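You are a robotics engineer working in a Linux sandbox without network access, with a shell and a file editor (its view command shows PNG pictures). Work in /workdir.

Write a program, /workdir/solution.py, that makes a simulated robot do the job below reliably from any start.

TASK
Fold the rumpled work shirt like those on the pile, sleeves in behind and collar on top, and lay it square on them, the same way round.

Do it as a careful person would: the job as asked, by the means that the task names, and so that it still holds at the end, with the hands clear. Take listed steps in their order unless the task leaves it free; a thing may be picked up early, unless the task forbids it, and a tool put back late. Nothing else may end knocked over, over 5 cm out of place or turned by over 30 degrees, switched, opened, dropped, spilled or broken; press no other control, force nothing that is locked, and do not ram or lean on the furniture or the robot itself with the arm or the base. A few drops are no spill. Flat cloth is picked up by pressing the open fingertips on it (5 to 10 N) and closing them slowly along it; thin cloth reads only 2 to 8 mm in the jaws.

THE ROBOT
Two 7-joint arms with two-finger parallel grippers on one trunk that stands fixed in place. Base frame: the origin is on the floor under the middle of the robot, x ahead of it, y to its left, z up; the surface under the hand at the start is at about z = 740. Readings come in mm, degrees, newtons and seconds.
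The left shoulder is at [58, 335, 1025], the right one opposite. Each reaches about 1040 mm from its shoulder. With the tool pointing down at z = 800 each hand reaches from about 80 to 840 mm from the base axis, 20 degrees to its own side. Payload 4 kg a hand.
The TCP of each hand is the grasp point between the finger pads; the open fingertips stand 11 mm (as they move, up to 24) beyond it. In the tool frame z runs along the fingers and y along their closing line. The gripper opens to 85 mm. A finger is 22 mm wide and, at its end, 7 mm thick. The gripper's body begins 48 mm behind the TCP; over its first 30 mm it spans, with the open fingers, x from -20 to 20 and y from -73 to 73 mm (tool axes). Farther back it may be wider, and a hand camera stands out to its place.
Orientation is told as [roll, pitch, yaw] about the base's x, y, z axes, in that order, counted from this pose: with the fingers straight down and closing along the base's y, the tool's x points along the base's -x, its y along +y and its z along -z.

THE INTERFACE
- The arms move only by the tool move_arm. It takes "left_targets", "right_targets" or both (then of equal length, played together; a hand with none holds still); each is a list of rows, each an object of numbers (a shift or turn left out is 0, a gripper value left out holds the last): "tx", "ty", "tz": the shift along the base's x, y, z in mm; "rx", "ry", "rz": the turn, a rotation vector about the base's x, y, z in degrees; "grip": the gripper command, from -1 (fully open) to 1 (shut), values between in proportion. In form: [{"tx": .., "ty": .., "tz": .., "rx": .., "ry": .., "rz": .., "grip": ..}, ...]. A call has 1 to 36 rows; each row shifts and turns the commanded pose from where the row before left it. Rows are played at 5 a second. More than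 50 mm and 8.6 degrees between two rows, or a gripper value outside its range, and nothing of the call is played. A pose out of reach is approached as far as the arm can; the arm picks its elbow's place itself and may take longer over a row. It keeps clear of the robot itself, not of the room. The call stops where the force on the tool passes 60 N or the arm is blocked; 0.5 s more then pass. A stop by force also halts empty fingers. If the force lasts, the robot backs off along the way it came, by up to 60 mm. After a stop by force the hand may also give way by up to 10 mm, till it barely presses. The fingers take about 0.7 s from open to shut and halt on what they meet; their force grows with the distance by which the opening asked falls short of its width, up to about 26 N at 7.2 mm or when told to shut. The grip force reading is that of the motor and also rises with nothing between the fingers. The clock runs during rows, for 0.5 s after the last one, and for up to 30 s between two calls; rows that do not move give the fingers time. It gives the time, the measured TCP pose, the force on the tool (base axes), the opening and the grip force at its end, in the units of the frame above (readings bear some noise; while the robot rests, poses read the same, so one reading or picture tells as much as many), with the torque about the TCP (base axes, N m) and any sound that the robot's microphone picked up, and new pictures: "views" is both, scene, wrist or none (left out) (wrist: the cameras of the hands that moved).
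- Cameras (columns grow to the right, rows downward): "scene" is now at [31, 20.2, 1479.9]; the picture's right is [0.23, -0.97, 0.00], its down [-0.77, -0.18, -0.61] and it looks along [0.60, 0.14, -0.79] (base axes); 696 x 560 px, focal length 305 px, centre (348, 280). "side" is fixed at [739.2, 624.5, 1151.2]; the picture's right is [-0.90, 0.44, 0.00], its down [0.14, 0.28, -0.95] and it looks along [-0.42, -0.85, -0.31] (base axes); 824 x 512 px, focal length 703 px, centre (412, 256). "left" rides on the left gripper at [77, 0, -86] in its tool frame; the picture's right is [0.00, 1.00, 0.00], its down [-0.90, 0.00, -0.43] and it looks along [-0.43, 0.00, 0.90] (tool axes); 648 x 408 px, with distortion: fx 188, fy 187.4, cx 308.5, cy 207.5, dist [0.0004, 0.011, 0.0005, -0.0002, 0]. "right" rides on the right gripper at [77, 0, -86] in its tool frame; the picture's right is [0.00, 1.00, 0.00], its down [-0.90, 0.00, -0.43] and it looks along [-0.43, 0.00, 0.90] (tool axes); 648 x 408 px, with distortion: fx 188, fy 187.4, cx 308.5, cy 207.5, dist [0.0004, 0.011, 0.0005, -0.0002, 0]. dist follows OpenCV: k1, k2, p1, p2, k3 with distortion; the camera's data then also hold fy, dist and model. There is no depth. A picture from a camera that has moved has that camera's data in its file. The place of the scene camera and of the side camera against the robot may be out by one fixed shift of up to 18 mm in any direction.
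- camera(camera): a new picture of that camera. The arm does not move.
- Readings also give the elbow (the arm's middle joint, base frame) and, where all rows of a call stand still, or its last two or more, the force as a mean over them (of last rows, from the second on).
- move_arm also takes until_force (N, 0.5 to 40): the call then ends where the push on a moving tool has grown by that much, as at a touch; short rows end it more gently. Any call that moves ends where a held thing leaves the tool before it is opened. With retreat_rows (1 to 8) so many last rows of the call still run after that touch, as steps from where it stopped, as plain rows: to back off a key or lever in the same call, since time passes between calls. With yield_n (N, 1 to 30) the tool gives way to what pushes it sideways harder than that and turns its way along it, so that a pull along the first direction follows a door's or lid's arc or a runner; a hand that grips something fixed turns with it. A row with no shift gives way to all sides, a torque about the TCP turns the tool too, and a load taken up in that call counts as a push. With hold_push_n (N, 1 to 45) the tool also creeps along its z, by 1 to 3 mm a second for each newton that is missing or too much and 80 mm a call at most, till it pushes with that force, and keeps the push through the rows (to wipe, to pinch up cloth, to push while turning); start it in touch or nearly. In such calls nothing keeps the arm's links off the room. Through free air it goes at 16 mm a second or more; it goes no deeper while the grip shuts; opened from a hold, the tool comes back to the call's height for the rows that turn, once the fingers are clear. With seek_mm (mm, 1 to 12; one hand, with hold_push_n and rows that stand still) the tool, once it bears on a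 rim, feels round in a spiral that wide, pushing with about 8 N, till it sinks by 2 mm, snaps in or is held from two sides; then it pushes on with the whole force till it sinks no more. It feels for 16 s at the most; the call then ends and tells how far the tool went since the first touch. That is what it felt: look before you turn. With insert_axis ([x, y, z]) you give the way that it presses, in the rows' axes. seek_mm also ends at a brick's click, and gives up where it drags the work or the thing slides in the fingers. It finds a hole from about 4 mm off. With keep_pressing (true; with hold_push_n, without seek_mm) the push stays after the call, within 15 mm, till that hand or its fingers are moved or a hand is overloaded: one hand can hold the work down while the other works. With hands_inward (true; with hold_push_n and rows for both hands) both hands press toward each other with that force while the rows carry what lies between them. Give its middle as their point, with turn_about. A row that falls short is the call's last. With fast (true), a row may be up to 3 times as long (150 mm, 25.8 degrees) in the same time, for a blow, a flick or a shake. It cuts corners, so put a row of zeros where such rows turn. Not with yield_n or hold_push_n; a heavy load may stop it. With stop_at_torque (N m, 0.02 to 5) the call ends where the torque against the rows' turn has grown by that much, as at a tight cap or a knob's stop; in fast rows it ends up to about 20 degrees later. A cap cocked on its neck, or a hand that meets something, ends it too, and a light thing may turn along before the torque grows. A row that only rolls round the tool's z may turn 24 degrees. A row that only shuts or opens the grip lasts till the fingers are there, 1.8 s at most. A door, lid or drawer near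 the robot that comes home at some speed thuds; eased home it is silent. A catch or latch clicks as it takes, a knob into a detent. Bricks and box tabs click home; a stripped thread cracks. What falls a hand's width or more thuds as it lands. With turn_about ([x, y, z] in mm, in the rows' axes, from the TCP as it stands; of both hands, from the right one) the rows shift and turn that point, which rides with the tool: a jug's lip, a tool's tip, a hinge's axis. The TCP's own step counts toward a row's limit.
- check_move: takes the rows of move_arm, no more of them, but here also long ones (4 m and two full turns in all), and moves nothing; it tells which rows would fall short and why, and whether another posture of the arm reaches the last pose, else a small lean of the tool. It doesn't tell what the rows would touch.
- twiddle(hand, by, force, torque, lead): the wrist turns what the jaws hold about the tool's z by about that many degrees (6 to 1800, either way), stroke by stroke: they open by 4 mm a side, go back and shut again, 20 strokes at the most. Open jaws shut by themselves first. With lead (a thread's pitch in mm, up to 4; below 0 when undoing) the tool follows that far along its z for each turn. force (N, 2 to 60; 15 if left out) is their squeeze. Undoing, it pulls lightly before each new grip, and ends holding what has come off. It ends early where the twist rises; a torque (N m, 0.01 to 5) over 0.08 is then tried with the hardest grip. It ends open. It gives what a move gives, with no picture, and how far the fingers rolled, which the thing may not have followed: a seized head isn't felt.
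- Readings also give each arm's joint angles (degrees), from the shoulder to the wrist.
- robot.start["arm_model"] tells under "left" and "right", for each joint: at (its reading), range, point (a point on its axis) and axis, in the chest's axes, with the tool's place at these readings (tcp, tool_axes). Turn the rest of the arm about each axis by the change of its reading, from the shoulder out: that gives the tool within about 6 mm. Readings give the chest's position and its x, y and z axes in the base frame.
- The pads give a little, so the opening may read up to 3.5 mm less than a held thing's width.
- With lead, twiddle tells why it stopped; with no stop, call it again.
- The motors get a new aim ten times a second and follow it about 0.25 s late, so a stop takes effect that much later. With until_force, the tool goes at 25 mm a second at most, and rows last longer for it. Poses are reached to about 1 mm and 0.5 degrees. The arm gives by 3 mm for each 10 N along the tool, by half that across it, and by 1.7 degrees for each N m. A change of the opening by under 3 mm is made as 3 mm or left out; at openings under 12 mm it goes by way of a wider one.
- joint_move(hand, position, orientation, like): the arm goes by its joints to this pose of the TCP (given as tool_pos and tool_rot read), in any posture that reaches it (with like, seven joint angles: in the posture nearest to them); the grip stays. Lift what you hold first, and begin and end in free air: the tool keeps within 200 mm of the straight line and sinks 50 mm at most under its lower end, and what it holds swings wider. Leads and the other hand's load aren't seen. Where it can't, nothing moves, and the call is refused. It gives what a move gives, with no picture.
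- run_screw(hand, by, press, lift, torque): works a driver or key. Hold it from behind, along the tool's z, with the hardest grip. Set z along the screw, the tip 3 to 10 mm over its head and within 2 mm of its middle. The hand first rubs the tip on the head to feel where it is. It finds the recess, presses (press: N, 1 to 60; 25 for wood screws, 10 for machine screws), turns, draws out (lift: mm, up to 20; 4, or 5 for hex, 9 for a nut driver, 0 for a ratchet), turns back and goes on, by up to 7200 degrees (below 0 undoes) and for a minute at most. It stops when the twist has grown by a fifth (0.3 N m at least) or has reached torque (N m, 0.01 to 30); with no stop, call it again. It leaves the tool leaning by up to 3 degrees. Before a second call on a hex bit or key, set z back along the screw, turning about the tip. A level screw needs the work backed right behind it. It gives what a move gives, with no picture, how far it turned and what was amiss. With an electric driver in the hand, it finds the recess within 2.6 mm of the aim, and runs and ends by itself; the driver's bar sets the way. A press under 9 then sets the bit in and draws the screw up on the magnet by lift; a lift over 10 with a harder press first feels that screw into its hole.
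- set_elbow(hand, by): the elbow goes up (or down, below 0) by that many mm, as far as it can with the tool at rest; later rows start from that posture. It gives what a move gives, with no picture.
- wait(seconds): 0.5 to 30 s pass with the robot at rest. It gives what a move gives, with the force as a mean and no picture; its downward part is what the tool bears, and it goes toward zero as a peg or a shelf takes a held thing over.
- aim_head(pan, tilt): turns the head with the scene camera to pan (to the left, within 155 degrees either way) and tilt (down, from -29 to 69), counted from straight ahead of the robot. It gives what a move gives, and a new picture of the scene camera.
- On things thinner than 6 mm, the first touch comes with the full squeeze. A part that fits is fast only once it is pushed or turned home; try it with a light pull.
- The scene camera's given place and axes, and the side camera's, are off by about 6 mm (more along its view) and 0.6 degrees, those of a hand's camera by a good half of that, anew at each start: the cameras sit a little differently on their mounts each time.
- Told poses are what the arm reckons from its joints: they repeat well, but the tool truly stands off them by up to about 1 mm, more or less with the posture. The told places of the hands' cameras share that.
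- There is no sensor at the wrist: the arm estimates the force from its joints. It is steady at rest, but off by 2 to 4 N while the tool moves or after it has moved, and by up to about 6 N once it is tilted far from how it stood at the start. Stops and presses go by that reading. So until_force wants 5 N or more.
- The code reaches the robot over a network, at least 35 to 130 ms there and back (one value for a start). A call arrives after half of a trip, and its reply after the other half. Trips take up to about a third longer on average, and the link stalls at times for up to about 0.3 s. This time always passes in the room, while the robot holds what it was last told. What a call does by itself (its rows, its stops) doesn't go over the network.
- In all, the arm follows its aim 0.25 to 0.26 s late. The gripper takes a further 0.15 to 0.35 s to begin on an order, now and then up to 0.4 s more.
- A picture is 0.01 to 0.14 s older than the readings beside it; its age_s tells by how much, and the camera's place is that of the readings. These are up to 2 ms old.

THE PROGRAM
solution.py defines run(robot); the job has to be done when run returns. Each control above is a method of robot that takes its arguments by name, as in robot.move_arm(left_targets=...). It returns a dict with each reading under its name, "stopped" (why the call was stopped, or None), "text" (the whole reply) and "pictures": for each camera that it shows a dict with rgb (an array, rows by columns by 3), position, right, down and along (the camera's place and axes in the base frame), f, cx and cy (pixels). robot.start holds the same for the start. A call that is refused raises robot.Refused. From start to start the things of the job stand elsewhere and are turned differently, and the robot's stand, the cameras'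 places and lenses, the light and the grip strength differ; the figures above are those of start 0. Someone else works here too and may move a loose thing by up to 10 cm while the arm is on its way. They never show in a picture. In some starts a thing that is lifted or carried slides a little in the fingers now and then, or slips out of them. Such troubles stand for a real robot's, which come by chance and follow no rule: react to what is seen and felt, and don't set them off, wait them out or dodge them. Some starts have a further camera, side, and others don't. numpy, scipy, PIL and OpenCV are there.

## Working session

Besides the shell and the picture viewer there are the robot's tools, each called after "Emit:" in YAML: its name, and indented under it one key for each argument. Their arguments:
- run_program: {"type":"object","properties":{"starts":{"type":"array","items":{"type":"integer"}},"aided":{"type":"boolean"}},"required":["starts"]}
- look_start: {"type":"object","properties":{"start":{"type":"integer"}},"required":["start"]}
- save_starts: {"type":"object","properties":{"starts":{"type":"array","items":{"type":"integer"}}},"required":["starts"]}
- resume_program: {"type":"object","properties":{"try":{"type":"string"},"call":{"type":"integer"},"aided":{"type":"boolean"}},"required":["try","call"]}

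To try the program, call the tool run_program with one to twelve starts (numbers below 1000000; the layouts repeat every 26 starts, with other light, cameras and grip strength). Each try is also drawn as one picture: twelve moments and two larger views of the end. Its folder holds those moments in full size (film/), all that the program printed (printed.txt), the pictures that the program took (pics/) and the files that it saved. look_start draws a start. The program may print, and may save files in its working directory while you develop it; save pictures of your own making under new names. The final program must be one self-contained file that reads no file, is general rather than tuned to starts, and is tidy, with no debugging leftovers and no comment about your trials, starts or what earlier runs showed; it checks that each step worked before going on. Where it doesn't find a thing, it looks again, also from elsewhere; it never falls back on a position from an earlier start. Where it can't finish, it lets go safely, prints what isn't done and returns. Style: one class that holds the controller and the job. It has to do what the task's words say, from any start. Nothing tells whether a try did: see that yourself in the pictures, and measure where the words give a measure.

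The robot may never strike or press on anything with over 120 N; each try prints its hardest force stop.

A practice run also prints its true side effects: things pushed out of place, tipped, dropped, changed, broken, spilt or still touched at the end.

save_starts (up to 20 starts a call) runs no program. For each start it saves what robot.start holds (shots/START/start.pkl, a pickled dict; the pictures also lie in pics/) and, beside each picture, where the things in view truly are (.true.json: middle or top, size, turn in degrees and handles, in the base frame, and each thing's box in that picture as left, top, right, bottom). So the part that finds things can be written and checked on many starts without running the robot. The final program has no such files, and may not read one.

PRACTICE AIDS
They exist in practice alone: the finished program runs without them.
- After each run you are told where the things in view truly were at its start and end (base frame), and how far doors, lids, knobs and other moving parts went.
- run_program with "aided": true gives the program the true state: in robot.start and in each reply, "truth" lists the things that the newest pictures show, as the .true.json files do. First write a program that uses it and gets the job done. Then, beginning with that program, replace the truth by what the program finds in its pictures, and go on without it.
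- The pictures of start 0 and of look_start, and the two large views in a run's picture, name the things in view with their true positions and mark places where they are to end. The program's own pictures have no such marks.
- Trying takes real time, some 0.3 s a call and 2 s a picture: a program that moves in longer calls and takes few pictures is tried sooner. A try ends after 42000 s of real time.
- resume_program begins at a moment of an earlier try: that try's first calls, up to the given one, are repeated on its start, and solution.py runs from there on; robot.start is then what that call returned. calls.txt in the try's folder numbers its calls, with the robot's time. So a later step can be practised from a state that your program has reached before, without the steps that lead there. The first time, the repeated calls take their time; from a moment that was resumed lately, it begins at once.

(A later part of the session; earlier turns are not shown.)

Emit:
run_program:
  starts: [26,30,33,39,41,42,43,45,49,50,83,66]
  aided: true

```text
start 26: the program ran to its end; ended at 628 s after 270 calls; force stops 0; side effects: none; picture: runs/031_start26/film.png
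truly, at the start (base frame, mm): rumpled work shirt middle [594.0, 103.0, 785.0], its own corners (two of the hem, then the upper outer ends) [[593.0, 115.0, 795.0], [513.0, 74.0, 741.0], [569.0, 113.0, 741.0], [622.0, -19.0, 741.0]], the middle of its top edge [598.0, 65.0, 744.0], 13% lying open
truly, at the end (base frame, mm): rumpled work shirt middle [670.0, 175.0, 753.0], its own corners (two of the hem, then the upper outer ends) [[708.0, 304.0, 746.0], [628.0, 309.0, 747.0], [643.0, 249.0, 750.0], [754.0, 242.0, 745.0]], the middle of its top edge [667.0, 355.0, 742.0], 27% lying open; boxed cell middle [568.0, 505.0, 750.0], turned 5.0 degrees; brown accessory box lid flap middle [533.0, 628.0, 741.0], turned to 0.0 degrees (shut 90.0, open 0.0); brown accessory box lid middle [533.0, 724.0, 741.0], turned to 0.0 degrees (shut 90.0, open 0.0); brown accessory box left lid wing middle [644.0, 721.0, 741.0], turned to 0.0 degrees (shut 90.0, open 0.0); brown accessory box right lid wing middle [422.0, 721.0, 741.0], turned to 0.0 degrees (shut 90.0, open 0.0)
truly, parts that move: brown accessory box left lid wing turns from 90 (shut) to 0 (open) degrees: 0 at the start, 0 to 0 on the way, 0 at the end; brown accessory box lid flap turns from 90 (shut) to 0 (open) degrees: 0 at the start, 0 to 0 on the way, 0 at the end; brown accessory box lid turns from 90 (shut) to 0 (open) degrees: 0 at the start, 0 to 0 on the way, 0 at the end; brown accessory box left back ear turns from 90 (shut) to 0 (open) degrees: 0 at the start, 0 to 0 on the way, 0 at the end; brown accessory box right lid wing turns from 90 (shut) to 0 (open) degrees: 0 at the start, 0 to 0 on the way, 0 at the end

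start 30: the program ran to its end; ended at 329 s after 132 calls; force stops 0; side effects: none; picture: runs/031_start30/film.png
truly, at the start (base frame, mm): rumpled work shirt middle [565.0, -218.0, 785.0], its own corners (two of the hem, then the upper outer ends) [[565.0, -206.0, 795.0], [482.0, -243.0, 741.0], [540.0, -208.0, 741.0], [586.0, -342.0, 741.0]], the middle of its top edge [567.0, -257.0, 744.0], 13% lying open
truly, at the end (base frame, mm): rumpled work shirt middle [517.0, -696.0, 792.0], its own corners (two of the hem, then the upper outer ends) [[626.0, -619.0, 785.0], [672.0, -786.0, 786.0], [627.0, -761.0, 799.0], [585.0, -618.0, 802.0]], the middle of its top edge [697.0, -687.0, 781.0], 29% lying open; boxed cell middle [518.0, 255.0, 750.0], turned 5.0 degrees; brown accessory box lid flap middle [483.0, 378.0, 741.0], turned to 0.0 degrees (shut 90.0, open 0.0); brown accessory box lid middle [483.0, 474.0, 741.0], turned to 0.0 degrees (shut 90.0, open 0.0); brown accessory box right lid wing middle [372.0, 471.0, 741.0], turned to 0.0 degrees (shut 90.0, open 0.0); brown accessory box left lid wing middle [594.0, 471.0, 741.0], turned to 0.0 degrees (shut 90.0, open 0.0)
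truly, parts that move: brown accessory box lid flap turns from 90 (shut) to 0 (open) degrees: 0 at the start, 0 to 0 on the way, 0 at the end; brown accessory box lid turns from 90 (shut) to 0 (open) degrees: 0 at the start, 0 to 0 on the way, 0 at the end; brown accessory box right lid wing turns from 90 (shut) to 0 (open) degrees: 0 at the start, 0 to 0 on the way, 0 at the end; brown accessory box left lid wing turns from 90 (shut) to 0 (open) degrees: 0 at the start, 0 to 0 on the way, 0 at the end; brown accessory box left back ear turns from 90 (shut) to 0 (open) degrees: 0 at the start, 0 to 0 on the way, 0 at the end

start 33: the program ran to its end; ended at 320 s after 133 calls; force stops 0; side effects: none; picture: runs/031_start33/film.png
truly, at the start (base frame, mm): rumpled work shirt middle [497.0, 107.0, 785.0], its own corners (two of the hem, then the upper outer ends) [[494.0, 119.0, 795.0], [419.0, 68.0, 741.0], [471.0, 113.0, 741.0], [539.0, -11.0, 741.0]], the middle of its top edge [505.0, 70.0, 744.0], 13% lying open; boxed cell middle [468.0, 555.0, 750.0], turned 5.0 degrees; brown accessory box lid flap middle [433.0, 678.0, 741.0], turned to 0.0 degrees (shut 90.0, open 0.0)
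truly, at the end (base frame, mm): rumpled work shirt middle [520.0, -522.0, 792.0], its own corners (two of the hem, then the upper outer ends) [[671.0, -518.0, 796.0], [664.0, -592.0, 791.0], [589.0, -574.0, 798.0], [587.0, -538.0, 796.0]], the middle of its top edge [680.0, -555.0, 784.0], 27% lying open; folded work shirt middle [529.0, -525.0, 769.0], turned -102.0 degrees; folded work shirt middle [530.0, -529.0, 749.0], turned -105.0 degrees; boxed cell middle [468.0, 555.0, 750.0], turned 5.0 degrees
truly, parts that move: brown accessory box lid flap turns from 90 (shut) to 0 (open) degrees: 0 at the start, 0 to 0 on the way, 0 at the end; brown accessory box left lid wing turns from 90 (shut) to 0 (open) degrees: 0 at the start, 0 to 0 on the way, 0 at the end

start 39: the program ran to its end; ended at 457 s after 180 calls; force stops 0; side effects: none; picture: runs/031_start39/film.png
truly, at the start (base frame, mm): rumpled work shirt middle [421.0, 50.0, 785.0], its own corners (two of the hem, then the upper outer ends) [[415.0, 61.0, 795.0], [357.0, -8.0, 741.0], [394.0, 49.0, 741.0], [494.0, -52.0, 741.0]], the middle of its top edge [439.0, 16.0, 744.0], 13% lying open; boxed cell middle [468.0, 505.0, 750.0], turned 5.0 degrees
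truly, at the end (base frame, mm): rumpled work shirt middle [456.0, -580.0, 793.0], its own corners (two of the hem, then the upper outer ends) [[590.0, -556.0, 784.0], [579.0, -662.0, 788.0], [533.0, -647.0, 797.0], [547.0, -532.0, 804.0]], the middle of its top edge [635.0, -614.0, 781.0], 28% lying open; boxed cell middle [468.0, 505.0, 750.0], turned 5.0 degrees; folded work shirt middle [464.0, -577.0, 769.0], turned -95.0 degrees
truly, parts that move: brown accessory box left lid wing turns from 90 (shut) to 0 (open) degrees: 0 at the start, 0 to 0 on the way, 0 at the end; brown accessory box lid flap turns from 90 (shut) to 0 (open) degrees: 0 at the start, 0 to 0 on the way, 0 at the end; brown accessory box lid turns from 90 (shut) to 0 (open) degrees: 0 at the start, 0 to 0 on the way, 0 at the end; brown accessory box left back ear turns from 90 (shut) to 0 (open) degrees: 0 at the start, 0 to 0 on the way, 0 at the end; brown accessory box right lid wing turns from 90 (shut) to 0 (open) degrees: 0 at the start, 0 to 0 on the way, 0 at the end

start 41: the program ran to its end; ended at 313 s after 130 calls; force stops 0; side effects: none; picture: runs/031_start41/film.png
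truly, at the start (base frame, mm): rumpled work shirt middle [458.0, 57.0, 785.0], its own corners (two of the hem, then the upper outer ends) [[456.0, 69.0, 795.0], [379.0, 22.0, 741.0], [433.0, 65.0, 741.0], [496.0, -62.0, 741.0]], the middle of its top edge [465.0, 20.0, 744.0], 13% lying open; boxed cell middle [518.0, 455.0, 750.0], turned 5.0 degrees
truly, at the end (base frame, mm): rumpled work shirt middle [525.0, -620.0, 794.0], its own corners (two of the hem, then the upper outer ends) [[642.0, -558.0, 798.0], [670.0, -630.0, 801.0], [620.0, -640.0, 804.0], [589.0, -552.0, 802.0]], the middle of its top edge [690.0, -571.0, 781.0], 26% lying open; boxed cell middle [518.0, 455.0, 750.0], turned 5.0 degrees
truly, parts that move: brown accessory box left lid wing turns from 90 (shut) to 0 (open) degrees: 0 at the start, 0 to 0 on the way, 0 at the end; brown accessory box lid flap turns from 90 (shut) to 0 (open) degrees: 0 at the start, 0 to 0 on the way, 0 at the end; brown accessory box lid turns from 90 (shut) to 0 (open) degrees: 0 at the start, 0 to 0 on the way, 0 at the end; brown accessory box left back ear turns from 90 (shut) to 0 (open) degrees: 0 at the start, 0 to 0 on the way, 0 at the end; brown accessory box right lid wing turns from 90 (shut) to 0 (open) degrees: 0 at the start, 0 to 0 on the way, 0 at the end

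start 42: the program ran to its end; ended at 334 s after 128 calls; force stops 0; side effects: none; picture: runs/031_start42/film.png
truly, at the start (base frame, mm): rumpled work shirt middle [437.0, 417.0, 785.0], its own corners (two of the hem, then the upper outer ends) [[437.0, 428.0, 795.0], [356.0, 387.0, 741.0], [412.0, 426.0, 741.0], [465.0, 294.0, 741.0]], the middle of its top edge [441.0, 378.0, 744.0], 13% lying open; folded work shirt middle [459.0, -177.0, 769.0], turned -79.0 degrees; folded work shirt middle [464.0, -177.0, 749.0], turned -81.0 degrees
truly, at the end (base frame, mm): rumpled work shirt middle [446.0, -180.0, 793.0], its own corners (two of the hem, then the upper outer ends) [[578.0, -106.0, 792.0], [629.0, -246.0, 793.0], [523.0, -209.0, 797.0], [504.0, -159.0, 792.0]], the middle of its top edge [609.0, -135.0, 781.0], 28% lying open; folded work shirt middle [459.0, -177.0, 769.0], turned -79.0 degrees; folded work shirt middle [464.0, -177.0, 749.0], turned -81.0 degrees
truly, parts that move: brown accessory box left lid wing turns from 90 (shut) to 0 (open) degrees: 0 at the start, 0 to 0 on the way, 0 at the end; brown accessory box lid flap turns from 90 (shut) to 0 (open) degrees: 0 at the start, 0 to 0 on the way, 0 at the end; brown accessory box lid turns from 90 (shut) to 0 (open) degrees: 0 at the start, 0 to 0 on the way, 0 at the end; brown accessory box right lid wing turns from 90 (shut) to 0 (open) degrees: 0 at the start, 0 to 0 on the way, 0 at the end

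start 43: the program ran to its end; ended at 327 s after 133 calls; force stops 0; side effects: none; picture: runs/031_start43/film.png
truly, at the start (base frame, mm): rumpled work shirt middle [446.0, 131.0, 785.0], its own corners (two of the hem, then the upper outer ends) [[443.0, 143.0, 795.0], [368.0, 92.0, 741.0], [420.0, 137.0, 741.0], [488.0, 13.0, 741.0]], the middle of its top edge [454.0, 93.0, 744.0], 13% lying open
truly, at the end (base frame, mm): rumpled work shirt middle [471.0, -589.0, 794.0], its own corners (two of the hem, then the upper outer ends) [[572.0, -507.0, 787.0], [601.0, -620.0, 795.0], [577.0, -595.0, 799.0], [544.0, -561.0, 789.0]], the middle of its top edge [645.0, -532.0, 781.0], 27% lying open; boxed cell middle [468.0, 505.0, 750.0], turned 5.0 degrees; folded work shirt middle [481.0, -575.0, 769.0], turned -68.0 degrees
truly, parts that move: brown accessory box left lid wing turns from 90 (shut) to 0 (open) degrees: 0 at the start, 0 to 0 on the way, 0 at the end; brown accessory box lid flap turns from 90 (shut) to 0 (open) degrees: 0 at the start, 0 to 0 on the way, 0 at the end; brown accessory box lid turns from 90 (shut) to 0 (open) degrees: 0 at the start, 0 to 0 on the way, 0 at the end; brown accessory box right lid wing turns from 90 (shut) to 0 (open) degrees: 0 at the start, 0 to 0 on the way, 0 at the end

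start 45: the program ran to its end; ended at 326 s after 131 calls; force stops 0; side effects: none; picture: runs/031_start45/film.png
truly, at the start (base frame, mm): rumpled work shirt middle [485.0, -26.0, 785.0], its own corners (two of the hem, then the upper outer ends) [[485.0, -14.0, 795.0], [402.0, -50.0, 741.0], [461.0, -15.0, 741.0], [505.0, -149.0, 741.0]], the middle of its top edge [487.0, -64.0, 744.0], 13% lying open; boxed cell middle [518.0, 355.0, 750.0], turned 5.0 degrees
truly, at the end (base frame, mm): rumpled work shirt middle [467.0, -623.0, 793.0], its own corners (two of the hem, then the upper outer ends) [[571.0, -571.0, 787.0], [579.0, -698.0, 792.0], [563.0, -701.0, 801.0], [566.0, -544.0, 800.0]], the middle of its top edge [656.0, -616.0, 789.0], 30% lying open; boxed cell middle [518.0, 355.0, 750.0], turned 5.0 degrees; brown accessory box lid flap middle [483.0, 478.0, 741.0], turned to 0.0 degrees (shut 90.0, open 0.0)
truly, parts that move: brown accessory box lid flap turns from 90 (shut) to 0 (open) degrees: 0 at the start, 0 to 0 on the way, 0 at the end; brown accessory box left lid wing turns from 90 (shut) to 0 (open) degrees: 0 at the start, 0 to 0 on the way, 0 at the end; brown accessory box lid turns from 90 (shut) to 0 (open) degrees: 0 at the start, 0 to 0 on the way, 0 at the end; brown accessory box left back ear turns from 90 (shut) to 0 (open) degrees: 0 at the start, 0 to 0 on the way, 0 at the end; brown accessory box right lid wing turns from 90 (shut) to 0 (open) degrees: 0 at the start, 0 to 0 on the way, 0 at the end

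start 49: the program ran to its end; ended at 324 s after 133 calls; force stops 0; side effects: none; picture: runs/031_start49/film.png
truly, at the start (base frame, mm): rumpled work shirt middle [528.0, 81.0, 785.0], its own corners (two of the hem, then the upper outer ends) [[523.0, 92.0, 795.0], [458.0, 30.0, 741.0], [501.0, 83.0, 741.0], [589.0, -28.0, 741.0]], the middle of its top edge [542.0, 45.0, 744.0], 13% lying open; boxed cell middle [518.0, 455.0, 750.0], turned 5.0 degrees
truly, at the end (base frame, mm): rumpled work shirt middle [576.0, -602.0, 792.0], its own corners (two of the hem, then the upper outer ends) [[694.0, -535.0, 788.0], [743.0, -648.0, 788.0], [685.0, -646.0, 788.0], [656.0, -566.0, 806.0]], the middle of its top edge [753.0, -577.0, 781.0], 28% lying open; boxed cell middle [518.0, 455.0, 750.0], turned 5.0 degrees
truly, parts that move: brown accessory box left lid wing turns from 90 (shut) to 0 (open) degrees: 0 at the start, 0 to 0 on the way, 0 at the end; brown accessory box lid flap turns from 90 (shut) to 0 (open) degrees: 0 at the start, 0 to 0 on the way, 0 at the end; brown accessory box lid turns from 90 (shut) to 0 (open) degrees: 0 at the start, 0 to 0 on the way, 0 at the end; brown accessory box left back ear turns from 90 (shut) to 0 (open) degrees: 0 at the start, 0 to 0 on the way, 0 at the end; brown accessory box right lid wing turns from 90 (shut) to 0 (open) degrees: 0 at the start, 0 to 0 on the way, 0 at the end

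start 50: the simulator could not run this start; take another

start 83: the program ran to its end; ended at 359 s after 147 calls; force stops 1, the hardest at 60 N; side effects: none; picture: runs/031_start83/film.png
truly, at the start (base frame, mm): rumpled work shirt middle [470.0, 391.0, 785.0], its own corners (two of the hem, then the upper outer ends) [[470.0, 403.0, 795.0], [389.0, 362.0, 741.0], [445.0, 401.0, 741.0], [498.0, 269.0, 741.0]], the middle of its top edge [474.0, 353.0, 744.0], 13% lying open; folded work shirt middle [503.0, -158.0, 769.0], turned -106.0 degrees; folded work shirt middle [504.0, -159.0, 749.0], turned -109.0 degrees; boxed cell middle [468.0, 805.0, 750.0], turned 5.0 degrees
truly, at the end (base frame, mm): rumpled work shirt middle [497.0, -152.0, 793.0], its own corners (two of the hem, then the upper outer ends) [[608.0, -139.0, 786.0], [614.0, -251.0, 785.0], [561.0, -220.0, 803.0], [594.0, -152.0, 801.0]], the middle of its top edge [683.0, -180.0, 781.0], 29% lying open; folded work shirt middle [505.0, -162.0, 769.0], turned -104.0 degrees; folded work shirt middle [504.0, -159.0, 749.0], turned -109.0 degrees
truly, parts that move: brown accessory box left lid wing turns from 90 (shut) to 0 (open) degrees: 0 at the start, 0 to 0 on the way, 0 at the end; brown accessory box lid flap turns from 90 (shut) to 0 (open) degrees: 0 at the start, 0 to 0 on the way, 0 at the end; brown accessory box lid turns from 90 (shut) to 0 (open) degrees: 0 at the start, 0 to 0 on the way, 0 at the end; brown accessory box left back ear turns from 90 (shut) to 0 (open) degrees: 0 at the start, 0 to 0 on the way, 0 at the end; brown accessory box right lid wing turns from 90 (shut) to 0 (open) degrees: 0 at the start, 0 to 0 on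 the way, 0 at the end

start 66: the program ran to its end; ended at 326 s after 139 calls; force stops 0; side effects: none; picture: runs/031_start66/film.png
truly, at the start (base frame, mm): rumpled work shirt middle [617.0, 117.0, 785.0], its own corners (two of the hem, then the upper outer ends) [[615.0, 129.0, 795.0], [539.0, 80.0, 741.0], [591.0, 124.0, 741.0], [657.0, -2.0, 741.0]], the middle of its top edge [625.0, 79.0, 744.0], 13% lying open; folded work shirt middle [679.0, -493.0, 769.0], turned -81.0 degrees; folded work shirt middle [684.0, -492.0, 749.0], turned -84.0 degrees
truly, at the end (base frame, mm): rumpled work shirt middle [667.0, -497.0, 792.0], its own corners (two of the hem, then the upper outer ends) [[780.0, -397.0, 789.0], [848.0, -558.0, 789.0], [763.0, -544.0, 806.0], [735.0, -431.0, 795.0]], the middle of its top edge [837.0, -458.0, 781.0], 29% lying open; boxed cell middle [618.0, 505.0, 750.0], turned 5.0 degrees; folded work shirt middle [676.0, -494.0, 769.0], turned -80.0 degrees; folded work shirt middle [681.0, -490.0, 749.0], turned -82.0 degrees
truly, parts that move: brown accessory box left lid wing turns from 90 (shut) to 0 (open) degrees: 0 at the start, 0 to 0 on the way, 0 at the end; brown accessory box lid flap turns from 90 (shut) to 0 (open) degrees: 0 at the start, 0 to 0 on the way, 0 at the end; brown accessory box lid turns from 90 (shut) to 0 (open) degrees: 0 at the start, 0 to 0 on the way, 0 at the end; brown accessory box left back ear turns from 90 (shut) to 0 (open) degrees: 0 at the start, 0 to 0 on the way, 0 at the end; brown accessory box right lid wing turns from 90 (shut) to 0 (open) degrees: 0 at the start, 0 to 0 on the way, 0 at the end
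```

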